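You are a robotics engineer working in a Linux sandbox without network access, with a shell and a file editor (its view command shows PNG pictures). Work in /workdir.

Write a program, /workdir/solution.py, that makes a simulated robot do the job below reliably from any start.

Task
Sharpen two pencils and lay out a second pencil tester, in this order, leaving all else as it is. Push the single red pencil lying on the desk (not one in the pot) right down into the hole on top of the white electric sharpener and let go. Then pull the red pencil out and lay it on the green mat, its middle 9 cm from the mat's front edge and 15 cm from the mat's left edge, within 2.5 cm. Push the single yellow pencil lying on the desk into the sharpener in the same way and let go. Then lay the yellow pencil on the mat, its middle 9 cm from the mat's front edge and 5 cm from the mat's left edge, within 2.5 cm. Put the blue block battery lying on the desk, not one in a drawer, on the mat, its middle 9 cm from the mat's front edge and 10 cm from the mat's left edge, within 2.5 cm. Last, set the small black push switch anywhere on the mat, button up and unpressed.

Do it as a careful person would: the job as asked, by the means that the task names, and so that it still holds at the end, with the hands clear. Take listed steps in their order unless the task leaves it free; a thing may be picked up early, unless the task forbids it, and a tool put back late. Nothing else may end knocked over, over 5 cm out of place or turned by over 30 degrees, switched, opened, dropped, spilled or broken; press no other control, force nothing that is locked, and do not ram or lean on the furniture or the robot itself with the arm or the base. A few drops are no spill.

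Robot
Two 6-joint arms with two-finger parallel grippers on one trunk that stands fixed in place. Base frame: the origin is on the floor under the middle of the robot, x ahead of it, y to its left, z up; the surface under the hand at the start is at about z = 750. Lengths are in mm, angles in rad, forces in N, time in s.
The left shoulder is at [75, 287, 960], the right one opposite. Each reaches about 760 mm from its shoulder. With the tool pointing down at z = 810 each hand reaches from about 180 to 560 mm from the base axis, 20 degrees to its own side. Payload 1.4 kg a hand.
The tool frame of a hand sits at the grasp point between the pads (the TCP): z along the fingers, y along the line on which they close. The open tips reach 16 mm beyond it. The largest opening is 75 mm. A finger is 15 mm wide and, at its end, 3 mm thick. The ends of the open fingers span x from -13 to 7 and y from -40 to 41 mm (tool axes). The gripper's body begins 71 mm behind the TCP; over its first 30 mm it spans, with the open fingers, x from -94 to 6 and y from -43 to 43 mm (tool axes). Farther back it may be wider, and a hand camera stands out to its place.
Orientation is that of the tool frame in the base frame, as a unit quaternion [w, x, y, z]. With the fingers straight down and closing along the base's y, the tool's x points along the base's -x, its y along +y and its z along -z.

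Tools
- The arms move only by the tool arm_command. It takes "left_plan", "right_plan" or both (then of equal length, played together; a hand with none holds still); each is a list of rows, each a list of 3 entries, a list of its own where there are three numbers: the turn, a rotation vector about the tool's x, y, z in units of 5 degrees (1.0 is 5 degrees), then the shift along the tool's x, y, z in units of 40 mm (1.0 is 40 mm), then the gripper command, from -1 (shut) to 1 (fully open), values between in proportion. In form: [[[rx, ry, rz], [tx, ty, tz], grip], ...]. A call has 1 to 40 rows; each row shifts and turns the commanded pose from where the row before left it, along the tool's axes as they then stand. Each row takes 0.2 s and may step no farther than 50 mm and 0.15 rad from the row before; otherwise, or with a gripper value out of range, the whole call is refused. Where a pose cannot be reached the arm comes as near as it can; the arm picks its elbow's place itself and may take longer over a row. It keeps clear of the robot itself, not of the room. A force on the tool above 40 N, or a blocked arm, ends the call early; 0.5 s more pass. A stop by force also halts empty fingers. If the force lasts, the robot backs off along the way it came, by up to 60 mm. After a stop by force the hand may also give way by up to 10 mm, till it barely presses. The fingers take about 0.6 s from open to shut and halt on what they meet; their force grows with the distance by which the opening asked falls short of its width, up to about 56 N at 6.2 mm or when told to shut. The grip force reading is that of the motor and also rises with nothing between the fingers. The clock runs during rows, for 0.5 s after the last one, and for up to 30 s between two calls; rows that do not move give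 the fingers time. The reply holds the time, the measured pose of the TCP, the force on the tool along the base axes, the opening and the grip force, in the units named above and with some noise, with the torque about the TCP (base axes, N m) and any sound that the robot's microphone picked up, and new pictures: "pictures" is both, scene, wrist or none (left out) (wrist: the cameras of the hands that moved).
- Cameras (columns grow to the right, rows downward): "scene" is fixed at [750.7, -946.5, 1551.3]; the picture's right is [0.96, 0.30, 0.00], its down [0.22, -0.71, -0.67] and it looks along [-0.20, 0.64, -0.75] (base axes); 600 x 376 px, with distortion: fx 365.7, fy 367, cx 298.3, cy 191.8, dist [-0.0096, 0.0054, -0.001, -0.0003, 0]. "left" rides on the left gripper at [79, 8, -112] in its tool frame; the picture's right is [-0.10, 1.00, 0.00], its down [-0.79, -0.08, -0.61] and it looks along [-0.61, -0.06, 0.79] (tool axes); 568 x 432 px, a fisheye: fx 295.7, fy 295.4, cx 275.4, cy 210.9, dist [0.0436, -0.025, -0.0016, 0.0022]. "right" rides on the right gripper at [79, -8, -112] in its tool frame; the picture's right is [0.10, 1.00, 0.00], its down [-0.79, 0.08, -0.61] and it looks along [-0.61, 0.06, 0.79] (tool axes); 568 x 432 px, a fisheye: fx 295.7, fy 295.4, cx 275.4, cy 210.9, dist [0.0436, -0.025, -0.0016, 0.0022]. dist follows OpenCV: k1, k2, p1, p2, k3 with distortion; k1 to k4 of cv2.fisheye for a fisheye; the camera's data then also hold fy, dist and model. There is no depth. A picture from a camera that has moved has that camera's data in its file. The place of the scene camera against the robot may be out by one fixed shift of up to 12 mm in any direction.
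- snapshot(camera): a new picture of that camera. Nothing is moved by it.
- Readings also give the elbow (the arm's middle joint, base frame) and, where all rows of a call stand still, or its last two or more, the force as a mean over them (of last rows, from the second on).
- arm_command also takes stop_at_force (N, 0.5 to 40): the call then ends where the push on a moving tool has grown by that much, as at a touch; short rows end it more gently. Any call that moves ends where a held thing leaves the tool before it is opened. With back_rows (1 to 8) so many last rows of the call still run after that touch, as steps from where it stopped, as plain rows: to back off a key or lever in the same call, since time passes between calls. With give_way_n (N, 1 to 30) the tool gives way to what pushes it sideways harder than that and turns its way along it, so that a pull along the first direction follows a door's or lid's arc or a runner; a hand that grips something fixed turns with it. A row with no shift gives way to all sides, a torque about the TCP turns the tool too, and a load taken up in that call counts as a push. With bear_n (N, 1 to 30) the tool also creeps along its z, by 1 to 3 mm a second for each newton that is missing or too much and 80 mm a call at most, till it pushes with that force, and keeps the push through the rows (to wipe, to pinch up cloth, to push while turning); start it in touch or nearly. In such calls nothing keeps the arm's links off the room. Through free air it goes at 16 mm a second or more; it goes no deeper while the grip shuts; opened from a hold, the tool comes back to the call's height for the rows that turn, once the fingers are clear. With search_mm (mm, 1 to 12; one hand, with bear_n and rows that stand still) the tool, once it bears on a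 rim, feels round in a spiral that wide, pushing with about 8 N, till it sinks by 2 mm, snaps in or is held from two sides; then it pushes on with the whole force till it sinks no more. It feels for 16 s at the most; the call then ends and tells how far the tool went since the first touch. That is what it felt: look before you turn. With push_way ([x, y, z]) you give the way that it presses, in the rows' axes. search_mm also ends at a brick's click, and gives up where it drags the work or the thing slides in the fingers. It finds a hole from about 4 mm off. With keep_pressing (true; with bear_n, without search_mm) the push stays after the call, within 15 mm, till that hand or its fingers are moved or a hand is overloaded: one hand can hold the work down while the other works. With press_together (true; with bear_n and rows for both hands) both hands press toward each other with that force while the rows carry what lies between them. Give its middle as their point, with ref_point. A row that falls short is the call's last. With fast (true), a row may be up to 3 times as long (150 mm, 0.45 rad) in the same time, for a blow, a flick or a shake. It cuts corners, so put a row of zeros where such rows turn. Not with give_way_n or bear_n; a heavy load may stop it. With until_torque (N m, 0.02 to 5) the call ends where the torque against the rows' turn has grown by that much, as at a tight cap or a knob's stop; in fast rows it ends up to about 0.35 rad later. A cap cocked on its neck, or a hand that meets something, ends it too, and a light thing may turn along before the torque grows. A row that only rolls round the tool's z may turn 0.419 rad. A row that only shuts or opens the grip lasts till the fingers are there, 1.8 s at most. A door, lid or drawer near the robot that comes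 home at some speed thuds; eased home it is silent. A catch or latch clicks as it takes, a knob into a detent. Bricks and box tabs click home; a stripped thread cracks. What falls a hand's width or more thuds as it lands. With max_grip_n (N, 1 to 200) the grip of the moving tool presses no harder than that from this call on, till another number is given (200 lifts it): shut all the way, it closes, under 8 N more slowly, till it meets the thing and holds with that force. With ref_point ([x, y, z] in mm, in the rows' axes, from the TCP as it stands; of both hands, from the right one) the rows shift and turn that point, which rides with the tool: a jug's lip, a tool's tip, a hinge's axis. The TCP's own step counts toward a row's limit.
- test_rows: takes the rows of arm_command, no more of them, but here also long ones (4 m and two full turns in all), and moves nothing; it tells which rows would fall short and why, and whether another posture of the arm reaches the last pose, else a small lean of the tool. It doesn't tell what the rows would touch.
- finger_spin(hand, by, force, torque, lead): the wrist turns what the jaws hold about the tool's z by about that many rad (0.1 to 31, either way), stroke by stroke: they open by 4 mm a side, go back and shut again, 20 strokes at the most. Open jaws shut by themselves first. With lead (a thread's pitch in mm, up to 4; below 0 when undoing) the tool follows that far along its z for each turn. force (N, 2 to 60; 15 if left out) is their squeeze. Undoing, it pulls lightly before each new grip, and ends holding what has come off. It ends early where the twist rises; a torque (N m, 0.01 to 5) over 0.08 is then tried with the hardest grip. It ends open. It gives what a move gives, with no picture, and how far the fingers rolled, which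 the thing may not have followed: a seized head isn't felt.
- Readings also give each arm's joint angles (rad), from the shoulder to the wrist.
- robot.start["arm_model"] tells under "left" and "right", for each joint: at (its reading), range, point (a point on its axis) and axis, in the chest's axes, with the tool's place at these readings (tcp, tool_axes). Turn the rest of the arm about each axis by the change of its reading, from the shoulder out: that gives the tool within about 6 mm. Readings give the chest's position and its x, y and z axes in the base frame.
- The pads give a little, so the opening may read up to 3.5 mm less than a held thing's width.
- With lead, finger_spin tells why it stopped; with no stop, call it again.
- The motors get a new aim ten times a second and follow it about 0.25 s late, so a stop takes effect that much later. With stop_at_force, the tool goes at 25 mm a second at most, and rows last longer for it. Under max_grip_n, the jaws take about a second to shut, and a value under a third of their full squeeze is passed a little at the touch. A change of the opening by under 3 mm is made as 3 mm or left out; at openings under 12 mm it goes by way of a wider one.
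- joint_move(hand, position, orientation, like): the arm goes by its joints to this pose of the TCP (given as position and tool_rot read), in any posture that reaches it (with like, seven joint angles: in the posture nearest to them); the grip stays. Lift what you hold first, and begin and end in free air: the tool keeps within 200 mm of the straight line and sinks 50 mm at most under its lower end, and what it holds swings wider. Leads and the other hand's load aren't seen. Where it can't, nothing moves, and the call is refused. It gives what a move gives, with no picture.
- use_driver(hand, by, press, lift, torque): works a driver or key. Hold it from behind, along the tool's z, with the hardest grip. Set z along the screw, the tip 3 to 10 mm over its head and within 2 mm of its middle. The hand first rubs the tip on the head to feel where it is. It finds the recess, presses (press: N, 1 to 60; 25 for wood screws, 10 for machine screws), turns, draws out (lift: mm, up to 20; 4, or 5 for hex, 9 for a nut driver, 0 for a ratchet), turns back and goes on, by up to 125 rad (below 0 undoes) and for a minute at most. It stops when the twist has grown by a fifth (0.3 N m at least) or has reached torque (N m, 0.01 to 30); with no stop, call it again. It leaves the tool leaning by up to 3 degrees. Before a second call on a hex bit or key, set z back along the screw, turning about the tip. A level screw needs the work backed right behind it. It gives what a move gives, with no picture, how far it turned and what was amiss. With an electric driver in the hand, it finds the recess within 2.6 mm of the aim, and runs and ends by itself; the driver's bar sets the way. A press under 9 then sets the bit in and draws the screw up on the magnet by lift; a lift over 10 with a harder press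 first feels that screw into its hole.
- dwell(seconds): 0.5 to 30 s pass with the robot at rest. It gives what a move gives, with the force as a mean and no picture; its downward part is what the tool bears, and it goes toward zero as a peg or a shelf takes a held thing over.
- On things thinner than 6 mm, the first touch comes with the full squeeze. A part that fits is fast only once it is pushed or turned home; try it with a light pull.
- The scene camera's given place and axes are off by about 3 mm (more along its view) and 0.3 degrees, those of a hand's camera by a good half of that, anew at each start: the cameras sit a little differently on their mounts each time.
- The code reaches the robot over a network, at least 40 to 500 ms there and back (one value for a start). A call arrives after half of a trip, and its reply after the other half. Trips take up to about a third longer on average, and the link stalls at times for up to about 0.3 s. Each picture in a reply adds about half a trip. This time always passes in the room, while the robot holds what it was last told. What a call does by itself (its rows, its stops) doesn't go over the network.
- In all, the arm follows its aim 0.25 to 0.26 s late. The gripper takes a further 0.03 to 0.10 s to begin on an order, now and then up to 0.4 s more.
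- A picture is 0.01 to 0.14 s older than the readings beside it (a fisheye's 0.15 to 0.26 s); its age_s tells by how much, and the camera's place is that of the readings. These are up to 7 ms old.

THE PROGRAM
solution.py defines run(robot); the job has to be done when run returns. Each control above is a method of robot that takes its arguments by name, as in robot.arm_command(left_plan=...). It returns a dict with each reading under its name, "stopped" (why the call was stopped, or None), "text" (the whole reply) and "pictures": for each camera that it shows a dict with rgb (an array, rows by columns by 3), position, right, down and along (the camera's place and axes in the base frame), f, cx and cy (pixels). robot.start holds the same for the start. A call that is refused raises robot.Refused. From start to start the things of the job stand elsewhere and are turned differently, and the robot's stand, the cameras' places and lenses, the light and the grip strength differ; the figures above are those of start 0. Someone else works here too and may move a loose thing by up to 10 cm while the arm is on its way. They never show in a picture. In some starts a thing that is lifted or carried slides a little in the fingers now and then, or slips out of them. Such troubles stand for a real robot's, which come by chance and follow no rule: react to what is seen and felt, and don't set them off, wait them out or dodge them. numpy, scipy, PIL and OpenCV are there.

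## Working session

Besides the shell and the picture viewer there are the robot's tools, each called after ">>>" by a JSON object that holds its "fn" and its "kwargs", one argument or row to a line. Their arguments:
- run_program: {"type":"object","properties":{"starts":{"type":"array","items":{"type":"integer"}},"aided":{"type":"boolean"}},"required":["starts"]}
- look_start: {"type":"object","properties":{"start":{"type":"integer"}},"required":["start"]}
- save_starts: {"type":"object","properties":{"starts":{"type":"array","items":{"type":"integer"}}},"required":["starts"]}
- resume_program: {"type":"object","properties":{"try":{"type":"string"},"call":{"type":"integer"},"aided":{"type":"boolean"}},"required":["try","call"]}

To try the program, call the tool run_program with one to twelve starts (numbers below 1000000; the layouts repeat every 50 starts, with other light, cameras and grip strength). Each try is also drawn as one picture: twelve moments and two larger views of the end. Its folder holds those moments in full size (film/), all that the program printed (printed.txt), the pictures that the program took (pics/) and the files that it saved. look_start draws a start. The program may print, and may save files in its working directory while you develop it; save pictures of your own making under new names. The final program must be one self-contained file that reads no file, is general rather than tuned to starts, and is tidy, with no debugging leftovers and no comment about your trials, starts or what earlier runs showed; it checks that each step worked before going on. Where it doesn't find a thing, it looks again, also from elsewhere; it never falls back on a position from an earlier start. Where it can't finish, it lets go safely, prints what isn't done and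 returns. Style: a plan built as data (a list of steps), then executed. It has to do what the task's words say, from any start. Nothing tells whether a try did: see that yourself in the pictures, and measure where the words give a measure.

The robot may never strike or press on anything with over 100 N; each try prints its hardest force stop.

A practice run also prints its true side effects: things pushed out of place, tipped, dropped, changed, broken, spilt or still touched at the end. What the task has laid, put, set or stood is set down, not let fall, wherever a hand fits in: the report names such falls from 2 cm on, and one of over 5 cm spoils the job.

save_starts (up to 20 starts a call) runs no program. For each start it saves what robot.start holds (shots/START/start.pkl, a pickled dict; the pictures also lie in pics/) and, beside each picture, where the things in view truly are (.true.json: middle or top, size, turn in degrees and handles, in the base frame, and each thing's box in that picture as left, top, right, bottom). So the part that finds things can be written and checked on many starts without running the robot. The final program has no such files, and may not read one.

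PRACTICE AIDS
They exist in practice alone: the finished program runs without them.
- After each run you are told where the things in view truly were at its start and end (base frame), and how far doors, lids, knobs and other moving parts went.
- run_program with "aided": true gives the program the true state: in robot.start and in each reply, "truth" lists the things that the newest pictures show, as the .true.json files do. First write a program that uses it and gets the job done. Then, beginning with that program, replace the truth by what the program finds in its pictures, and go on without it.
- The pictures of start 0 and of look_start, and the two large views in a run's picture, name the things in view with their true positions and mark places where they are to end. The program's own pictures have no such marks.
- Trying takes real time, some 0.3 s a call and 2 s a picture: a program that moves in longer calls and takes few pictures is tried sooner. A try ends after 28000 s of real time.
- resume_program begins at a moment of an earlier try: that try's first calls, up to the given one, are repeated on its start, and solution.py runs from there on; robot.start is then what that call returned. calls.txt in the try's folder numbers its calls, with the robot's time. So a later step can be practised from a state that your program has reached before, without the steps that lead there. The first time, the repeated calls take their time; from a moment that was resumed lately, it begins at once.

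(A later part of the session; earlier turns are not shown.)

>>> {"fn": "run_program", "kwargs": {
  "starts": [15002,15106,15214,15315,15417,15533,15638,15739,15845,15923,16028,16116]
}}

```text
start 15002: the program ran to its end; ended at 340 s after 190 calls; force stops 0; side effects: none; picture: runs/075_start15002/film.png
truly, at the start (base frame, mm): blunt pencil middle [414.0, -67.0, 753.0], turned -45.0 degrees; sharpener hole top [679.0, -14.0, 810.0], turned -135.0 degrees; craft mat middle [471.0, -471.0, 751.0], turned -135.0 degrees; blunt pencil middle [453.0, 1.0, 753.0], turned 135.0 degrees; block battery middle [406.0, -123.0, 759.0], turned -135.0 degrees; push switch middle [262.0, 50.0, 753.0], turned 108.0 degrees; tape strip middle [249.0, -457.0, 754.0], its own corners [[242.0, -436.0, 754.0], [228.0, -449.0, 754.0], [255.0, -477.0, 758.0], [269.0, -464.0, 758.0]], 100% lying open; glued pencil middle [480.0, -412.0, 762.0], turned -36.0 degrees; tape strip middle [227.0, -481.0, 754.0], its own corners [[219.0, -461.0, 754.0], [206.0, -475.0, 754.0], [234.0, -501.0, 758.0], [247.0, -488.0, 758.0]], 100% lying open; release card middle [227.0, -482.0, 753.0], turned -132.0 degrees; glued pencil middle [502.0, -385.0, 762.0], turned -36.0 degrees; wire middle [499.0, -401.0, 772.0]; taped battery middle [503.0, -407.0, 762.0], turned -126.0 degrees; tape strip middle [205.0, -506.0, 754.0], its own corners [[195.0, -486.0, 754.0], [183.0, -501.0, 754.0], [214.0, -525.0, 758.0], [226.0, -511.0, 758.0]], 100% lying open; led middle [146.0, -524.0, 756.0], turned -115.0 degrees; wire middle [593.0, -375.0, 756.0]
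truly, at the end (base frame, mm): blunt pencil middle [482.0, -267.0, 756.0], turned -57.0 degrees; sharpener hole top [679.0, -14.0, 810.0], turned -135.0 degrees; craft mat middle [471.0, -471.0, 751.0], turned -135.0 degrees; blunt pencil middle [552.0, -202.0, 756.0], turned -57.0 degrees; block battery middle [518.0, -233.0, 762.0], turned -134.0 degrees; push switch middle [421.0, -254.0, 756.0], turned -45.0 degrees; release card middle [227.0, -482.0, 753.0], turned -132.0 degrees; tape strip middle [205.0, -506.0, 754.0], its own corners [[195.0, -486.0, 754.0], [183.0, -501.0, 754.0], [214.0, -525.0, 758.0], [226.0, -511.0, 758.0]], 100% lying open; led middle [146.0, -524.0, 756.0], turned -115.0 degrees; glued pencil middle [480.0, -412.0, 762.0], turned -36.0 degrees; wire middle [499.0, -401.0, 772.0]; pencil middle [244.0, -590.0, 756.0], turned -47.0 degrees; glued pencil middle [502.0, -385.0, 762.0], turned -36.0 degrees; brass wool tin middle [67.0, -527.0, 766.0], turned -135.0 degrees; taped battery middle [503.0, -407.0, 762.0], turned -126.0 degrees; pencil middle [226.0, -615.0, 756.0], turned -43.0 degrees
truly, parts that move: shavings drawer slides from 0 (shut) to 48 (open) mm: 0 at the start, 0 to 0 on the way, 0 at the end; push switch button slides from 0 (shut) to 2 (open) mm: -0 at the start, -0 to -0 on the way, -0 at the end; top right parts cabinet drawer slides from 0 (shut) to 125 (open) mm: 0 at the start, 0 to 0 on the way, 0 at the end; sharpener power switch turns from -10 (shut) to 10 (open) degrees: 10 at the start, 10 to 10 on the way, 10 at the end
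Done: look over the desk
Done: push the red pencil into the sharpener
Done: lay the red pencil on the mat
Done: push the yellow pencil into the sharpener
Done: lay the yellow pencil on the mat
Done: put the battery on the mat
Done: set the push switch on the mat
Done: check the layout

start 15106: the program ran to its end; ended at 312 s after 176 calls; force stops 0; side effects: none; picture: runs/075_start15106/film.png
truly, at the start (base frame, mm): blunt pencil middle [360.0, -49.0, 753.0], turned 0.0 degrees; sharpener hole top [490.0, 170.0, 810.0], turned -90.0 degrees; craft mat middle [666.0, -300.0, 751.0], turned -90.0 degrees; blunt pencil middle [362.0, 46.0, 753.0], turned 180.0 degrees; block battery middle [374.0, -100.0, 759.0], turned -90.0 degrees; push switch middle [338.0, -214.0, 753.0], turned 104.0 degrees; electric pencil sharpener middle [490.0, 170.0, 798.0], turned -90.0 degrees; shavings drawer middle [475.0, 170.0, 764.0], slid to 0.0 (shut 0.0, open 48.0); beech block middle [403.0, 311.0, 754.0], turned -103.0 degrees; acrylic bar middle [437.0, 294.0, 752.0], turned -88.0 degrees; steel bar middle [471.0, 318.0, 752.0], turned -96.0 degrees; copper strip middle [505.0, 300.0, 751.0], turned -81.0 degrees; glued pencil middle [627.0, -218.0, 762.0], turned 9.0 degrees; glued pencil middle [631.0, -252.0, 762.0], turned 9.0 degrees; glass test dish middle [445.0, 420.0, 765.0], turned -90.0 degrees
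truly, at the end (base frame, mm): blunt pencil middle [528.0, -156.0, 756.0], turned 1.0 degrees; sharpener hole top [490.0, 170.0, 810.0], turned -90.0 degrees; craft mat middle [666.0, -300.0, 751.0], turned -90.0 degrees; blunt pencil middle [529.0, -52.0, 756.0], turned 0.0 degrees; block battery middle [535.0, -100.0, 762.0], turned -90.0 degrees; push switch middle [482.0, -221.0, 756.0], turned 1.0 degrees; beech block middle [403.0, 311.0, 754.0], turned -103.0 degrees; acrylic bar middle [437.0, 294.0, 752.0], turned -88.0 degrees; finished pencil tester middle [272.0, 550.0, 762.0], turned -90.0 degrees; glass test dish middle [445.0, 420.0, 765.0], turned -90.0 degrees; steel bar middle [471.0, 318.0, 752.0], turned -96.0 degrees; water beaker middle [440.0, 525.0, 796.0], turned -90.0 degrees; electric pencil sharpener middle [490.0, 170.0, 798.0], turned -90.0 degrees; copper strip middle [505.0, 300.0, 751.0], turned -81.0 degrees; tape strip middle [499.0, -447.0, 754.0], its own corners [[479.0, -437.0, 754.0], [479.0, -456.0, 754.0], [518.0, -457.0, 758.0], [518.0, -438.0, 758.0]], 100% lying open; shavings drawer middle [475.0, 170.0, 764.0], slid to 0.0 (shut 0.0, open 48.0)
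truly, parts that move: shavings drawer slides from 0 (shut) to 48 (open) mm: 0 at the start, 0 to 0 on the way, 0 at the end; push switch button slides from 0 (shut) to 2 (open) mm: -0 at the start, -0 to -0 on the way, -0 at the end; sharpener power switch turns from -10 (shut) to 10 (open) degrees: 10 at the start, 10 to 10 on the way, 10 at the end
Done: look over the desk
Done: push the red pencil into the sharpener
Done: lay the red pencil on the mat
Done: push the yellow pencil into the sharpener
Done: lay the yellow pencil on the mat
Done: put the battery on the mat
Done: set the push switch on the mat
Done: check the layout

start 15214: the program ran to its end; ended at 412 s after 182 calls; force stops 0; side effects: none; picture: runs/075_start15214/film.png
truly, at the start (base frame, mm): blunt pencil middle [357.0, -1.0, 753.0], turned 0.0 degrees; sharpener hole top [490.0, 170.0, 810.0], turned -90.0 degrees; craft mat middle [666.0, -300.0, 751.0], turned -90.0 degrees; blunt pencil middle [335.0, 78.0, 753.0], turned 180.0 degrees; block battery middle [374.0, -100.0, 759.0], turned -90.0 degrees; push switch middle [211.0, 35.0, 753.0], turned 19.0 degrees; electric pencil sharpener middle [490.0, 170.0, 798.0], turned -90.0 degrees; shavings drawer middle [475.0, 170.0, 764.0], slid to 0.0 (shut 0.0, open 48.0); beech block middle [403.0, 311.0, 754.0], turned -103.0 degrees; acrylic bar middle [437.0, 294.0, 752.0], turned -88.0 degrees; glued pencil middle [627.0, -218.0, 762.0], turned 9.0 degrees; steel bar middle [471.0, 318.0, 752.0], turned -96.0 degrees; glued pencil middle [631.0, -252.0, 762.0], turned 9.0 degrees; copper strip middle [505.0, 300.0, 751.0], turned -81.0 degrees; taped battery middle [644.0, -232.0, 762.0], turned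 -81.0 degrees
truly, at the end (base frame, mm): blunt pencil middle [532.0, -153.0, 756.0], turned 158.0 degrees; sharpener hole top [490.0, 170.0, 810.0], turned -90.0 degrees; craft mat middle [666.0, -300.0, 751.0], turned -90.0 degrees; blunt pencil middle [533.0, -53.0, 756.0], turned 0.0 degrees; block battery middle [533.0, -99.0, 762.0], turned -90.0 degrees; push switch middle [479.0, -223.0, 756.0], turned 0.0 degrees; beech block middle [403.0, 311.0, 754.0], turned -103.0 degrees; acrylic bar middle [437.0, 294.0, 752.0], turned -88.0 degrees; finished pencil tester middle [272.0, 550.0, 762.0], turned -90.0 degrees; glass test dish middle [445.0, 420.0, 765.0], turned -90.0 degrees; steel bar middle [471.0, 318.0, 752.0], turned -96.0 degrees; water beaker middle [440.0, 525.0, 796.0], turned -90.0 degrees; push switch button middle [479.0, -223.0, 762.0], slid to -0.0 (shut 0.0, open 2.0); electric pencil sharpener middle [490.0, 170.0, 798.0], turned -90.0 degrees; copper strip middle [505.0, 300.0, 751.0], turned -81.0 degrees; shavings drawer middle [475.0, 170.0, 764.0], slid to 0.0 (shut 0.0, open 48.0)
truly, parts that move: shavings drawer slides from 0 (shut) to 48 (open) mm: 0 at the start, 0 to 0 on the way, 0 at the end; tester button slides from 0 (shut) to 2 (open) mm: -0 at the start, -0 to -0 on the way, -0 at the end; push switch button slides from 0 (shut) to 2 (open) mm: -0 at the start, -0 to -0 on the way, -0 at the end; middle right parts cabinet drawer slides from 0 (shut) to 125 (open) mm: 0 at the start, 0 to 0 on the way, 0 at the end; top right parts cabinet drawer slides from 0 (shut) to 125 (open) mm: 0 at the start, 0 to 0 on the way, 0 at the end; sharpener power switch turns from -10 (shut) to 10 (open) degrees: 10 at the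 start, 10 to 10 on the way, 10 at the end; lamp button slides from 0 (shut) to 3 (open) mm: -0 at the start, -0 to -0 on the way, -0 at the end
Done: look over the desk
Done: push the red pencil into the sharpener
Done: lay the red pencil on the mat
Done: push the yellow pencil into the sharpener
Done: lay the yellow pencil on the mat
Done: put the battery on the mat
Done: set the push switch on the mat
Done: check the layout

start 15315: the program ran to its end; ended at 317 s after 170 calls; force stops 0; side effects: none; picture: runs/075_start15315/film.png
truly, at the start (base frame, mm): blunt pencil middle [336.0, 39.0, 753.0], turned 0.0 degrees; sharpener hole top [490.0, 220.0, 810.0], turned -90.0 degrees; craft mat middle [666.0, -250.0, 751.0], turned -90.0 degrees; blunt pencil middle [310.0, 71.0, 753.0], turned 180.0 degrees; block battery middle [374.0, -50.0, 759.0], turned -90.0 degrees; push switch middle [358.0, -6.0, 753.0], turned -64.0 degrees; electric pencil sharpener middle [490.0, 220.0, 798.0], turned -90.0 degrees; shavings drawer middle [475.0, 220.0, 764.0], slid to 0.0 (shut 0.0, open 48.0); beech block middle [403.0, 361.0, 754.0], turned -103.0 degrees; acrylic bar middle [437.0, 344.0, 752.0], turned -88.0 degrees; steel bar middle [471.0, 368.0, 752.0], turned -96.0 degrees; copper strip middle [505.0, 350.0, 751.0], turned -81.0 degrees; glued pencil middle [627.0, -168.0, 762.0], turned 9.0 degrees; glued pencil middle [631.0, -202.0, 762.0], turned 9.0 degrees; wire middle [636.0, -180.0, 772.0]; release card middle [501.0, -430.0, 753.0], turned -87.0 degrees
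truly, at the end (base frame, mm): blunt pencil middle [531.0, -102.0, 756.0], turned 0.0 degrees; sharpener hole top [487.0, 220.0, 810.0], turned -89.0 degrees; craft mat middle [666.0, -250.0, 751.0], turned -90.0 degrees; blunt pencil middle [529.0, 0.0, 756.0], turned -1.0 degrees; block battery middle [533.0, -46.0, 762.0], turned -90.0 degrees; push switch middle [479.0, -147.0, 756.0], turned -180.0 degrees; beech block middle [403.0, 361.0, 754.0], turned -103.0 degrees; acrylic bar middle [437.0, 344.0, 752.0], turned -88.0 degrees; steel bar middle [471.0, 368.0, 752.0], turned -96.0 degrees; electric pencil sharpener middle [487.0, 220.0, 798.0], turned -89.0 degrees; glass test dish middle [445.0, 470.0, 765.0], turned -90.0 degrees; shavings drawer middle [472.0, 220.0, 764.0], slid to 0.0 (shut 0.0, open 48.0); tape strip middle [499.0, -397.0, 754.0], its own corners [[480.0, -387.0, 754.0], [479.0, -406.0, 754.0], [518.0, -407.0, 758.0], [518.0, -388.0, 758.0]], 100% lying open; finished pencil tester middle [272.0, 600.0, 762.0], turned -90.0 degrees; copper strip middle [505.0, 350.0, 751.0], turned -81.0 degrees; tape strip middle [501.0, -430.0, 754.0], its own corners [[481.0, -421.0, 754.0], [481.0, -440.0, 754.0], [520.0, -439.0, 758.0], [520.0, -420.0, 758.0]], 100% lying open
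truly, parts that move: shavings drawer slides from 0 (shut) to 48 (open) mm: 0 at the start, 0 to 0 on the way, 0 at the end; tester button slides from 0 (shut) to 2 (open) mm: -0 at the start, -0 to -0 on the way, -0 at the end; push switch button slides from 0 (shut) to 2 (open) mm: -0 at the start, -0 to -0 on the way, -0 at the end; top right parts cabinet drawer slides from 0 (shut) to 125 (open) mm: 0 at the start, 0 to 0 on the way, 0 at the end
Done: look over the desk
Done: push the red pencil into the sharpener
Done: lay the red pencil on the mat
Done: push the yellow pencil into the sharpener
Done: lay the yellow pencil on the mat
Done: put the battery on the mat
Done: set the push switch on the mat
Done: check the layout

start 15417: the program ran to its end; ended at 364 s after 208 calls; force stops 0; side effects: none; picture: runs/075_start15417/film.png
truly, at the start (base frame, mm): blunt pencil middle [421.0, -83.0, 753.0], turned -45.0 degrees; sharpener hole top [679.0, -14.0, 810.0], turned -135.0 degrees; craft mat middle [471.0, -471.0, 751.0], turned -135.0 degrees; blunt pencil middle [470.0, 13.0, 753.0], turned 135.0 degrees; block battery middle [406.0, -123.0, 759.0], turned -135.0 degrees; push switch middle [305.0, 69.0, 753.0], turned -1.0 degrees; tape strip middle [249.0, -457.0, 754.0], its own corners [[242.0, -436.0, 754.0], [228.0, -449.0, 754.0], [255.0, -477.0, 758.0], [269.0, -464.0, 758.0]], 100% lying open; tape strip middle [227.0, -481.0, 754.0], its own corners [[219.0, -461.0, 754.0], [206.0, -475.0, 754.0], [234.0, -501.0, 758.0], [247.0, -488.0, 758.0]], 100% lying open; release card middle [227.0, -482.0, 753.0], turned -132.0 degrees; glued pencil middle [480.0, -412.0, 762.0], turned -36.0 degrees; glued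 pencil middle [502.0, -385.0, 762.0], turned -36.0 degrees; wire middle [499.0, -401.0, 772.0]; taped battery middle [503.0, -407.0, 762.0], turned -126.0 degrees; tape strip middle [205.0, -506.0, 754.0], its own corners [[195.0, -486.0, 754.0], [183.0, -501.0, 754.0], [214.0, -525.0, 758.0], [226.0, -511.0, 758.0]], 100% lying open; battery clip middle [525.0, -423.0, 762.0], turned -126.0 degrees; led middle [146.0, -524.0, 756.0], turned -115.0 degrees
truly, at the end (base frame, mm): blunt pencil middle [480.0, -264.0, 756.0], turned -57.0 degrees; sharpener hole top [679.0, -14.0, 810.0], turned -135.0 degrees; craft mat middle [471.0, -471.0, 751.0], turned -135.0 degrees; blunt pencil middle [550.0, -193.0, 756.0], turned -57.0 degrees; block battery middle [518.0, -234.0, 762.0], turned -135.0 degrees; push switch middle [426.0, -255.0, 756.0], turned -45.0 degrees; tape strip middle [249.0, -457.0, 754.0], its own corners [[242.0, -436.0, 754.0], [228.0, -449.0, 754.0], [255.0, -477.0, 758.0], [269.0, -464.0, 758.0]], 100% lying open; release card middle [227.0, -482.0, 753.0], turned -132.0 degrees; tape strip middle [205.0, -506.0, 754.0], its own corners [[195.0, -486.0, 754.0], [183.0, -501.0, 754.0], [214.0, -525.0, 758.0], [226.0, -511.0, 758.0]], 100% lying open; led middle [146.0, -524.0, 756.0], turned -115.0 degrees; glued pencil middle [480.0, -412.0, 762.0], turned -36.0 degrees; wire middle [499.0, -401.0, 772.0]; glued pencil middle [502.0, -385.0, 762.0], turned -36.0 degrees; pencil middle [244.0, -590.0, 756.0], turned -47.0 degrees; brass wool tin middle [67.0, -527.0, 766.0], turned -135.0 degrees; taped battery middle [503.0, -407.0, 762.0], turned -126.0 degrees
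truly, parts that move: shavings drawer slides from 0 (shut) to 48 (open) mm: 0 at the start, 0 to 0 on the way, -0 at the end; push switch button slides from 0 (shut) to 2 (open) mm: -0 at the start, -0 to -0 on the way, -0 at the end; middle right parts cabinet drawer slides from 0 (shut) to 125 (open) mm: 0 at the start, 0 to 0 on the way, 0 at the end; top right parts cabinet drawer slides from 0 (shut) to 125 (open) mm: 0 at the start, 0 to 0 on the way, 0 at the end; sharpener power switch turns from -10 (shut) to 10 (open) degrees: 10 at the start, 10 to 10 on the way, 10 at the end; lamp button slides from 0 (shut) to 3 (open) mm: -0 at the start, -0 to -0 on the way, -0 at the end
Done: look over the desk
Done: push the red pencil into the sharpener
Done: lay the red pencil on the mat
Done: push the yellow pencil into the sharpener
Done: lay the yellow pencil on the mat
Done: put the battery on the mat
Done: set the push switch on the mat
Done: check the layout

start 15533: the program ran to its end; ended at 342 s after 176 calls; force stops 0; side effects: none; picture: runs/075_start15533/film.png
truly, at the start (base frame, mm): blunt pencil middle [340.0, -181.0, 753.0], turned 0.0 degrees; sharpener hole top [490.0, 120.0, 810.0], turned -90.0 degrees; craft mat middle [666.0, -350.0, 751.0], turned -90.0 degrees; blunt pencil middle [344.0, -41.0, 753.0], turned 180.0 degrees; block battery middle [374.0, -150.0, 759.0], turned -90.0 degrees; push switch middle [230.0, -16.0, 753.0], turned -65.0 degrees; push switch button middle [230.0, -16.0, 759.0], slid to -0.0 (shut 0.0, open 2.0); electric pencil sharpener middle [490.0, 120.0, 798.0], turned -90.0 degrees; shavings drawer middle [475.0, 120.0, 764.0], slid to 0.0 (shut 0.0, open 48.0); beech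 block middle [403.0, 261.0, 754.0], turned -103.0 degrees; acrylic bar middle [437.0, 244.0, 752.0], turned -88.0 degrees; release card middle [501.0, -530.0, 753.0], turned -87.0 degrees; glued pencil middle [627.0, -268.0, 762.0], turned 9.0 degrees; glued pencil middle [631.0, -302.0, 762.0], turned 9.0 degrees; taped battery middle [644.0, -282.0, 762.0], turned -81.0 degrees; steel bar middle [471.0, 268.0, 752.0], turned -96.0 degrees
truly, at the end (base frame, mm): blunt pencil middle [533.0, -206.0, 756.0], turned 158.0 degrees; sharpener hole top [490.0, 120.0, 810.0], turned -90.0 degrees; craft mat middle [666.0, -350.0, 751.0], turned -90.0 degrees; blunt pencil middle [534.0, -101.0, 756.0], turned 1.0 degrees; block battery middle [534.0, -150.0, 762.0], turned -89.0 degrees; push switch middle [485.0, -232.0, 756.0], turned 180.0 degrees; finished pencil tester middle [272.0, 500.0, 762.0], turned -90.0 degrees; beech block middle [403.0, 261.0, 754.0], turned -103.0 degrees; glass test dish middle [445.0, 370.0, 765.0], turned -90.0 degrees; water beaker middle [440.0, 475.0, 796.0], turned -90.0 degrees; acrylic bar middle [437.0, 244.0, 752.0], turned -88.0 degrees; steel bar middle [471.0, 268.0, 752.0], turned -96.0 degrees; copper strip middle [505.0, 250.0, 751.0], turned -81.0 degrees; roll of clear tape middle [420.0, 565.0, 759.0], turned -90.0 degrees; tape strip middle [499.0, -497.0, 754.0], its own corners [[479.0, -487.0, 754.0], [479.0, -506.0, 754.0], [518.0, -507.0, 758.0], [518.0, -488.0, 758.0]], 100% lying open; electric pencil sharpener middle [490.0, 120.0, 798.0], turned -90.0 degrees
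truly, parts that move: push switch button slides from 0 (shut) to 2 (open) mm: -0 at the start, -0 to -0 on the way, -0 at the end; shavings drawer slides from 0 (shut) to 48 (open) mm: 0 at the start, 0 to 0 on the way, 0 at the end; tester button slides from 0 (shut) to 2 (open) mm: -0 at the start, -0 to -0 on the way, -0 at the end; top right parts cabinet drawer slides from 0 (shut) to 125 (open) mm: 0 at the start, 0 to 0 on the way, 0 at the end
Done: look over the desk
Done: push the red pencil into the sharpener
Done: lay the red pencil on the mat
Done: push the yellow pencil into the sharpener
Done: lay the yellow pencil on the mat
Done: put the battery on the mat
Done: set the push switch on the mat
Done: check the layout

start 15638: the program ran to its end; ended at 388 s after 207 calls; force stops 0; side effects: none; picture: runs/075_start15638/film.png
truly, at the start (base frame, mm): blunt pencil middle [323.0, -84.0, 753.0], turned 0.0 degrees; sharpener hole top [490.0, 120.0, 810.0], turned -90.0 degrees; craft mat middle [666.0, -350.0, 751.0], turned -90.0 degrees; blunt pencil middle [357.0, 25.0, 753.0], turned 180.0 degrees; block battery middle [374.0, -150.0, 759.0], turned -90.0 degrees; push switch middle [205.0, -79.0, 753.0], turned -137.0 degrees; push switch button middle [205.0, -79.0, 759.0], slid to -0.0 (shut 0.0, open 2.0); electric pencil sharpener middle [490.0, 120.0, 798.0], turned -90.0 degrees; shavings drawer middle [475.0, 120.0, 764.0], slid to 0.0 (shut 0.0, open 48.0); beech block middle [403.0, 261.0, 754.0], turned -103.0 degrees; acrylic bar middle [437.0, 244.0, 752.0], turned -88.0 degrees; steel bar middle [471.0, 268.0, 752.0], turned -96.0 degrees; glued pencil middle [627.0, -268.0, 762.0], turned 9.0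 degrees; copper strip middle [505.0, 250.0, 751.0], turned -81.0 degrees; glued pencil middle [631.0, -302.0, 762.0], turned 9.0 degrees; taped battery middle [644.0, -282.0, 762.0], turned -81.0 degrees
truly, at the end (base frame, mm): blunt pencil middle [530.0, -200.0, 756.0], turned -180.0 degrees; sharpener hole top [490.0, 120.0, 810.0], turned -90.0 degrees; craft mat middle [666.0, -350.0, 751.0], turned -90.0 degrees; blunt pencil middle [531.0, -106.0, 756.0], turned -1.0 degrees; block battery middle [537.0, -150.0, 762.0], turned -90.0 degrees; push switch middle [482.0, -252.0, 756.0], turned -179.0 degrees; finished pencil tester middle [272.0, 500.0, 762.0], turned -90.0 degrees; beech block middle [403.0, 261.0, 754.0], turned -103.0 degrees; glass test dish middle [445.0, 370.0, 765.0], turned -90.0 degrees; water beaker middle [440.0, 475.0, 796.0], turned -90.0 degrees; acrylic bar middle [437.0, 244.0, 752.0], turned -88.0 degrees; steel bar middle [471.0, 268.0, 752.0], turned -96.0 degrees; copper strip middle [505.0, 250.0, 751.0], turned -81.0 degrees; roll of clear tape middle [420.0, 565.0, 759.0], turned -90.0 degrees; tape strip middle [499.0, -497.0, 754.0], its own corners [[479.0, -487.0, 754.0], [479.0, -506.0, 754.0], [518.0, -507.0, 758.0], [518.0, -488.0, 758.0]], 100% lying open; electric pencil sharpener middle [490.0, 120.0, 798.0], turned -90.0 degrees
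truly, parts that move: push switch button slides from 0 (shut) to 2 (open) mm: -0 at the start, -0 to -0 on the way, -0 at the end; shavings drawer slides from 0 (shut) to 48 (open) mm: 0 at the start, 0 to 0 on the way, 0 at the end; tester button slides from 0 (shut) to 2 (open) mm: -0 at the start, -0 to -0 on the way, -0 at the end; middle right parts cabinet drawer slides from 0 (shut) to 125 (open) mm: 0 at the start, 0 to 0 on the way, 0 at the end; lamp button slides from 0 (shut) to 3 (open) mm: -0 at the start, -0 to -0 on the way, -0 at the end; sharpener power switch turns from -10 (shut) to 10 (open) degrees: 10 at the start, 10 to 10 on the way, 10 at the end; top right parts cabinet drawer slides from 0 (shut) to 125 (open) mm: 0 at the start, 0 to 0 on the way, 0 at the end
Done: look over the desk
Done: push the red pencil into the sharpener
Done: lay the red pencil on the mat
Done: push the yellow pencil into the sharpener
Done: lay the yellow pencil on the mat
Done: put the battery on the mat
Done: set the push switch on the mat
Done: check the layout

start 15739: the program ran to its end; ended at 331 s after 188 calls; force stops 0; side effects: none; picture: runs/075_start15739/film.png
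truly, at the start (base frame, mm): blunt pencil middle [397.0, -42.0, 753.0], turned -45.0 degrees; sharpener hole top [679.0, -14.0, 810.0], turned -135.0 degrees; craft mat middle [471.0, -471.0, 751.0], turned -135.0 degrees; blunt pencil middle [472.0, 6.0, 753.0], turned 135.0 degrees; block battery middle [406.0, -123.0, 759.0], turned -135.0 degrees; push switch middle [302.0, 79.0, 753.0], turned -149.0 degrees; glued pencil middle [502.0, -385.0, 762.0], turned -36.0 degrees; glued pencil middle [481.0, -412.0, 762.0], turned -36.0 degrees; wire middle [499.0, -400.0, 772.0]; tape strip middle [249.0, -457.0, 754.0], its own corners [[242.0, -436.0, 754.0], [229.0, -449.0, 754.0], [255.0, -477.0, 758.0], [269.0, -464.0, 758.0]], 100% lying open; taped battery middle [503.0, -407.0, 762.0], turned -126.0 degrees; tape strip middle [227.0, -481.0, 754.0], its own corners [[219.0, -461.0, 754.0], [206.0, -475.0, 754.0], [234.0, -501.0, 758.0], [247.0, -487.0, 758.0]], 100% lying open; release card middle [227.0, -481.0, 753.0], turned -132.0 degrees; tape strip middle [205.0, -506.0, 754.0], its own corners [[195.0, -486.0, 754.0], [183.0, -501.0, 754.0], [214.0, -525.0, 758.0], [226.0, -511.0, 758.0]], 100% lying open; wire middle [593.0, -375.0, 756.0]; wire middle [443.0, -520.0, 754.0]
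truly, at the end (base frame, mm): blunt pencil middle [482.0, -266.0, 756.0], turned -57.0 degrees; sharpener hole top [679.0, -14.0, 810.0], turned -135.0 degrees; craft mat middle [471.0, -471.0, 751.0], turned -135.0 degrees; blunt pencil middle [554.0, -198.0, 756.0], turned -57.0 degrees; block battery middle [518.0, -234.0, 762.0], turned -135.0 degrees; push switch middle [423.0, -256.0, 756.0], turned 135.0 degrees; release card middle [227.0, -481.0, 753.0], turned -132.0 degrees; tape strip middle [205.0, -506.0, 754.0], its own corners [[195.0, -486.0, 754.0], [183.0, -501.0, 754.0], [214.0, -525.0, 758.0], [226.0, -511.0, 758.0]], 100% lying open; push switch button middle [423.0, -256.0, 762.0], slid to -0.0 (shut 0.0, open 2.0); led middle [146.0, -524.0, 756.0], turned -115.0 degrees; glued pencil middle [481.0, -412.0, 762.0], turned -36.0 degrees; glued pencil middle [502.0, -385.0, 762.0], turned -36.0 degrees; pencil middle [244.0, -590.0, 756.0], turned -47.0 degrees; taped battery middle [503.0, -407.0, 762.0], turned -126.0 degrees; brass wool tin middle [67.0, -527.0, 766.0], turned -135.0 degrees; pencil middle [226.0, -615.0, 756.0], turned -43.0 degrees
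truly, parts that move: shavings drawer slides from 0 (shut) to 48 (open) mm: 0 at the start, 0 to 0 on the way, 0 at the end; push switch button slides from 0 (shut) to 2 (open) mm: -0 at the start, -0 to -0 on the way, -0 at the end; top right parts cabinet drawer slides from 0 (shut) to 125 (open) mm: 0 at the start, 0 to 0 on the way, 0 at the end; middle right parts cabinet drawer slides from 0 (shut) to 125 (open) mm: 0 at the start, 0 to 0 on the way, 0 at the end; sharpener power switch turns from -10 (shut) to 10 (open) degrees: 10 at the start, 10 to 10 on the way, 10 at the end
Done: look over the desk
Done: push the red pencil into the sharpener
Done: lay the red pencil on the mat
Done: push the yellow pencil into the sharpener
Done: lay the yellow pencil on the mat
Done: put the battery on the mat
Done: set the push switch on the mat
Done: check the layout

start 15845: the program ran to its end; ended at 355 s after 182 calls; force stops 0; side effects: none; picture: runs/075_start15845/film.png
truly, at the start (base frame, mm): blunt pencil middle [342.0, 0.0, 753.0], turned 0.0 degrees; sharpener hole top [490.0, 170.0, 810.0], turned -90.0 degrees; craft mat middle [666.0, -300.0, 751.0], turned -90.0 degrees; blunt pencil middle [363.0, 42.0, 753.0], turned 180.0 degrees; block battery middle [374.0, -100.0, 759.0], turned -90.0 degrees; push switch middle [243.0, -160.0, 753.0], turned 166.0 degrees; electric pencil sharpener middle [490.0, 170.0, 798.0], turned -90.0 degrees; shavings drawer middle [475.0, 170.0, 764.0], slid to 0.0 (shut 0.0, open 48.0); glued pencil middle [627.0, -218.0, 762.0], turned 9.0 degrees; beech block middle [403.0, 311.0, 754.0], turned -103.0 degrees; glued pencil middle [631.0, -252.0, 762.0], turned 9.0 degrees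; acrylic bar middle [437.0, 294.0, 752.0], turned -88.0 degrees; taped battery middle [644.0, -232.0, 762.0], turned -81.0 degrees; release card middle [501.0, -480.0, 753.0], turned -87.0 degrees; steel bar middle [471.0, 318.0, 752.0], turned -96.0 degrees; copper strip middle [505.0, 300.0, 751.0], turned -81.0 degrees
truly, at the end (base frame, mm): blunt pencil middle [532.0, -150.0, 756.0], turned 158.0 degrees; sharpener hole top [490.0, 170.0, 810.0], turned -90.0 degrees; craft mat middle [666.0, -300.0, 751.0], turned -90.0 degrees; blunt pencil middle [532.0, -54.0, 756.0], turned 0.0 degrees; block battery middle [532.0, -99.0, 762.0], turned -90.0 degrees; push switch middle [479.0, -242.0, 756.0], turned 180.0 degrees; beech block middle [403.0, 311.0, 754.0], turned -103.0 degrees; acrylic bar middle [437.0, 294.0, 752.0], turned -88.0 degrees; finished pencil tester middle [272.0, 550.0, 762.0], turned -90.0 degrees; glass test dish middle [445.0, 420.0, 765.0], turned -90.0 degrees; steel bar middle [471.0, 318.0, 752.0], turned -96.0 degrees; water beaker middle [440.0, 525.0, 796.0], turned -90.0 degrees; electric pencil sharpener middle [490.0, 170.0, 798.0], turned -90.0 degrees; copper strip middle [505.0, 300.0, 751.0], turned -81.0 degrees; tape strip middle [499.0, -447.0, 754.0], its own corners [[480.0, -437.0, 754.0], [479.0, -456.0, 754.0], [518.0, -457.0, 758.0], [518.0, -438.0, 758.0]], 100% lying open; shavings drawer middle [475.0, 170.0, 764.0], slid to 0.0 (shut 0.0, open 48.0)
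truly, parts that move: shavings drawer slides from 0 (shut) to 48 (open) mm: 0 at the start, 0 to 0 on the way, 0 at the end; push switch button slides from 0 (shut) to 2 (open) mm: -0 at the start, -0 to -0 on the way, -0 at the end; tester button slides from 0 (shut) to 2 (open) mm: -0 at the start, -0 to -0 on the way, -0 at the end; top right parts cabinet drawer slides from 0 (shut) to 125 (open) mm: 0 at the start, 0 to 0 on the way, 0 at the end; sharpener power switch turns from -10 (shut) to 10 (open) degrees: 10 at the start, 10 to 10 on the way, 10 at the end; middle right parts cabinet drawer slides from 0 (shut) to 125 (open) mm: 0 at the start, 0 to 0 on the way, 0 at the end
Done: look over the desk
Done: push the red pencil into the sharpener
Done: lay the red pencil on the mat
Done: push the yellow pencil into the sharpener
Done: lay the yellow pencil on the mat
Done: put the battery on the mat
Done: set the push switch on the mat
Done: check the layout

start 15923: the program ran to its end; ended at 345 s after 182 calls; force stops 0; side effects: none; picture: runs/075_start15923/film.png
truly, at the start (base frame, mm): blunt pencil middle [382.0, -80.0, 753.0], turned 0.0 degrees; sharpener hole top [540.0, 120.0, 810.0], turned -90.0 degrees; craft mat middle [716.0, -350.0, 751.0], turned -90.0 degrees; blunt pencil middle [392.0, 18.0, 753.0], turned 180.0 degrees; block battery middle [424.0, -150.0, 759.0], turned -90.0 degrees; push switch middle [302.0, -217.0, 753.0], turned -64.0 degrees; electric pencil sharpener middle [540.0, 120.0, 798.0], turned -90.0 degrees; shavings drawer middle [525.0, 120.0, 764.0], slid to 0.0 (shut 0.0, open 48.0); beech block middle [453.0, 261.0, 754.0], turned -103.0 degrees; acrylic bar middle [487.0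, 244.0, 752.0], turned -88.0 degrees; steel bar middle [521.0, 268.0, 752.0], turned -96.0 degrees; glued pencil middle [677.0, -268.0, 762.0], turned 9.0 degrees; copper strip middle [555.0, 250.0, 751.0], turned -81.0 degrees; glued pencil middle [681.0, -302.0, 762.0], turned 9.0 degrees; taped battery middle [694.0, -282.0, 762.0], turned -81.0 degrees
truly, at the end (base frame, mm): blunt pencil middle [580.0, -199.0, 756.0], turned 158.0 degrees; sharpener hole top [540.0, 120.0, 810.0], turned -90.0 degrees; craft mat middle [716.0, -350.0, 751.0], turned -90.0 degrees; blunt pencil middle [583.0, -108.0, 756.0], turned 0.0 degrees; block battery middle [593.0, -147.0, 762.0], turned -90.0 degrees; push switch middle [532.0, -229.0, 756.0], turned 0.0 degrees; finished pencil tester middle [322.0, 500.0, 762.0], turned -90.0 degrees; beech block middle [453.0, 261.0, 754.0], turned -103.0 degrees; water beaker middle [490.0, 475.0, 796.0], turned -90.0 degrees; glass test dish middle [495.0, 370.0, 765.0], turned -90.0 degrees; acrylic bar middle [487.0, 244.0, 752.0], turned -88.0 degrees; steel bar middle [521.0, 268.0, 752.0], turned -96.0 degrees; roll of clear tape middle [470.0, 565.0, 759.0], turned -90.0 degrees; copper strip middle [555.0, 250.0, 751.0], turned -81.0 degrees; electric pencil sharpener middle [540.0, 120.0, 798.0], turned -90.0 degrees; tape strip middle [549.0, -497.0, 754.0], its own corners [[529.0, -487.0, 754.0], [529.0, -506.0, 754.0], [568.0, -507.0, 758.0], [568.0, -488.0, 758.0]], 100% lying open
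truly, parts that move: shavings drawer slides from 0 (shut) to 48 (open) mm: 0 at the start, 0 to 0 on the way, 0 at the end; push switch button slides from 0 (shut) to 2 (open) mm: -0 at the start, -0 to -0 on the way, -0 at the end; top right parts cabinet drawer slides from 0 (shut) to 125 (open) mm: 0 at the start, 0 to 0 on the way, 0 at the end; sharpener power switch turns from -10 (shut) to 10 (open) degrees: 10 at the start, 10 to 10 on the way, 10 at the end; tester button slides from 0 (shut) to 2 (open) mm: -0 at the start, -0 to -0 on the way, -0 at the end; middle right parts cabinet drawer slides from 0 (shut) to 125 (open) mm: 0 at the start, 0 to 0 on the way, 0 at the end
Done: look over the desk
Done: push the red pencil into the sharpener
Done: lay the red pencil on the mat
Done: push the yellow pencil into the sharpener
Done: lay the yellow pencil on the mat
Done: put the battery on the mat
Done: set the push switch on the mat
Done: check the layout

start 16028: the program ran to its end; ended at 357 s after 198 calls; force stops 0; side effects: none; picture: runs/075_start16028/film.png
truly, at the start (base frame, mm): blunt pencil middle [379.0, -39.0, 753.0], turned 0.0 degrees; sharpener hole top [540.0, 170.0, 810.0], turned -90.0 degrees; craft mat middle [716.0, -300.0, 751.0], turned -90.0 degrees; blunt pencil middle [399.0, 4.0, 753.0], turned 180.0 degrees; block battery middle [424.0, -100.0, 759.0], turned -90.0 degrees; push switch middle [371.0, -174.0, 753.0], turned -14.0 degrees; electric pencil sharpener middle [540.0, 170.0, 798.0], turned -90.0 degrees; shavings drawer middle [525.0, 170.0, 764.0], slid to 0.0 (shut 0.0, open 48.0); beech block middle [453.0, 311.0, 754.0], turned -103.0 degrees; acrylic bar middle [487.0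, 294.0, 752.0], turned -88.0 degrees; steel bar middle [521.0, 318.0, 752.0], turned -96.0 degrees
truly, at the end (base frame, mm): blunt pencil middle [584.0, -160.0, 756.0], turned 0.0 degrees; sharpener hole top [540.0, 170.0, 810.0], turned -90.0 degrees; craft mat middle [716.0, -300.0, 751.0], turned -90.0 degrees; blunt pencil middle [582.0, -56.0, 756.0], turned 0.0 degrees; block battery middle [583.0, -98.0, 762.0], turned -91.0 degrees; push switch middle [532.0, -197.0, 756.0], turned 0.0 degrees; beech block middle [453.0, 311.0, 754.0], turned -103.0 degrees; finished pencil tester middle [322.0, 550.0, 762.0], turned -90.0 degrees; acrylic bar middle [487.0, 294.0, 752.0], turned -88.0 degrees; glass test dish middle [495.0, 420.0, 765.0], turned -90.0 degrees; steel bar middle [521.0, 318.0, 752.0], turned -96.0 degrees; water beaker middle [490.0, 525.0, 796.0], turned -90.0 degrees; electric pencil sharpener middle [540.0, 170.0, 798.0], turned -90.0 degrees; copper strip middle [555.0, 300.0, 751.0], turned -81.0 degrees; shavings drawer middle [525.0, 170.0, 764.0], slid to 0.0 (shut 0.0, open 48.0); tape strip middle [549.0, -447.0, 754.0], its own corners [[530.0, -437.0, 754.0], [529.0, -456.0, 754.0], [568.0, -457.0, 758.0], [568.0, -438.0, 758.0]], 100% lying open
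truly, parts that move: shavings drawer slides from 0 (shut) to 48 (open) mm: 0 at the start, 0 to 0 on the way, 0 at the end; push switch button slides from 0 (shut) to 2 (open) mm: -0 at the start, -0 to -0 on the way, -0 at the end; tester button slides from 0 (shut) to 2 (open) mm: -0 at the start, -0 to -0 on the way, -0 at the end; top right parts cabinet drawer slides from 0 (shut) to 125 (open) mm: 0 at the start, 0 to 0 on the way, 0 at the end
Done: look over the desk
Done: push the red pencil into the sharpener
Done: lay the red pencil on the mat
Done: push the yellow pencil into the sharpener
Done: lay the yellow pencil on the mat
Done: put the battery on the mat
Done: set the push switch on the mat
Done: check the layout

start 16116: the program ran to its end; ended at 472 s after 218 calls; force stops 0; side effects: none; picture: runs/075_start16116/film.png
truly, at the start (base frame, mm): blunt pencil middle [304.0, -9.0, 753.0], turned 0.0 degrees; sharpener hole top [490.0, 170.0, 810.0], turned -90.0 degrees; craft mat middle [666.0, -300.0, 751.0], turned -90.0 degrees; blunt pencil middle [347.0, 20.0, 753.0], turned 180.0 degrees; block battery middle [374.0, -100.0, 759.0], turned -90.0 degrees; push switch middle [195.0, -137.0, 753.0], turned -72.0 degrees; push switch button middle [195.0, -137.0, 759.0], slid to -0.0 (shut 0.0, open 2.0); electric pencil sharpener middle [490.0, 170.0, 798.0], turned -90.0 degrees; shavings drawer middle [475.0, 170.0, 764.0], slid to 0.0 (shut 0.0, open 48.0); beech block middle [403.0, 311.0, 754.0], turned -103.0 degrees; acrylic bar middle [437.0, 294.0, 752.0], turned -88.0 degrees; glued pencil middle [627.0, -218.0, 762.0], turned 9.0 degrees; steel bar middle [471.0, 318.0, 752.0], turned -96.0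 degrees; glued pencil middle [631.0, -252.0, 762.0], turned 9.0 degrees; wire middle [636.0, -230.0, 772.0]; release card middle [501.0, -480.0, 753.0], turned -87.0 degrees
truly, at the end (base frame, mm): blunt pencil middle [531.0, -153.0, 756.0], turned 158.0 degrees; sharpener hole top [490.0, 170.0, 810.0], turned -90.0 degrees; craft mat middle [666.0, -300.0, 751.0], turned -90.0 degrees; blunt pencil middle [529.0, -54.0, 756.0], turned 0.0 degrees; block battery middle [536.0, -96.0, 762.0], turned -90.0 degrees; push switch middle [479.0, -179.0, 756.0], turned 0.0 degrees; beech block middle [403.0, 311.0, 754.0], turned -103.0 degrees; acrylic bar middle [437.0, 294.0, 752.0], turned -88.0 degrees; finished pencil tester middle [272.0, 550.0, 762.0], turned -90.0 degrees; glass test dish middle [445.0, 420.0, 765.0], turned -90.0 degrees; steel bar middle [471.0, 318.0, 752.0], turned -96.0 degrees; water beaker middle [440.0, 525.0, 796.0], turned -90.0 degrees; electric pencil sharpener middle [490.0, 170.0, 798.0], turned -90.0 degrees; copper strip middle [505.0, 300.0, 751.0], turned -81.0 degrees; tape strip middle [499.0, -447.0, 754.0], its own corners [[479.0, -437.0, 754.0], [479.0, -456.0, 754.0], [518.0, -457.0, 758.0], [518.0, -438.0, 758.0]], 100% lying open; shavings drawer middle [475.0, 170.0, 764.0], slid to 0.0 (shut 0.0, open 48.0)
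truly, parts that move: push switch button slides from 0 (shut) to 2 (open) mm: -0 at the start, -0 to -0 on the way, -0 at the end; shavings drawer slides from 0 (shut) to 48 (open) mm: 0 at the start, 0 to 0 on the way, 0 at the end; tester button slides from 0 (shut) to 2 (open) mm: -0 at the start, -0 to -0 on the way, -0 at the end; top right parts cabinet drawer slides from 0 (shut) to 125 (open) mm: 0 at the start, 0 to 0 on the way, 0 at the end; sharpener power switch turns from -10 (shut) to 10 (open) degrees: 10 at the start, 10 to 10 on the way, 10 at the end; middle right parts cabinet drawer slides from 0 (shut) to 125 (open) mm: 0 at the start, 0 to 0 on the way, 0 at the end
Done: look over the desk
Trouble: the right hand gets no view of the sharpener
Trouble: the right hand gets no view of the sharpener
Trouble: the right hand gets no view of the sharpener
Trouble: the red pencil has to be taken anew
Done: push the red pencil into the sharpener
Done: lay the red pencil on the mat
Done: push the yellow pencil into the sharpener
Done: lay the yellow pencil on the mat
Done: put the battery on the mat
Done: set the push switch on the mat
Done: check the layout
```

View /workdir/runs/075_start15923/film.png

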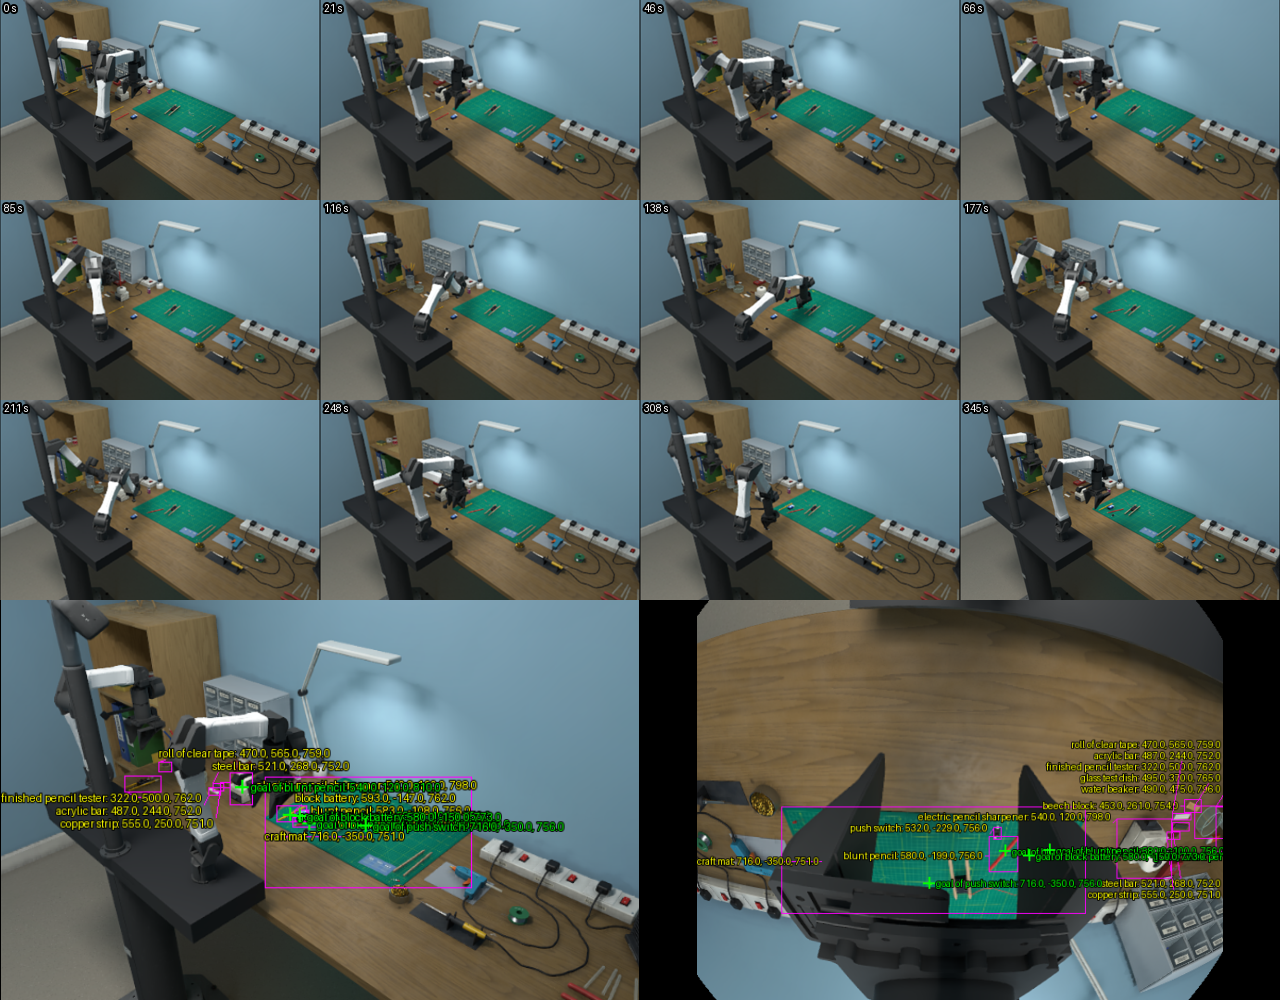

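```bash
cd /workdir && cmp solution.py /tmp/final_G.py && cmp solution.py runs/075_start16116/solution.py && echo "same as run"; grep -nE "open\(|pickle|truth|DEV|import " solution.py
```

```text
same as run
7:import itertools
8:from typing import NamedTuple
10:import cv2
11:import numpy as np
12:from scipy import ndimage
13:from scipy.optimize import least_squares
14:from scipy.spatial.transform import Rotation
```

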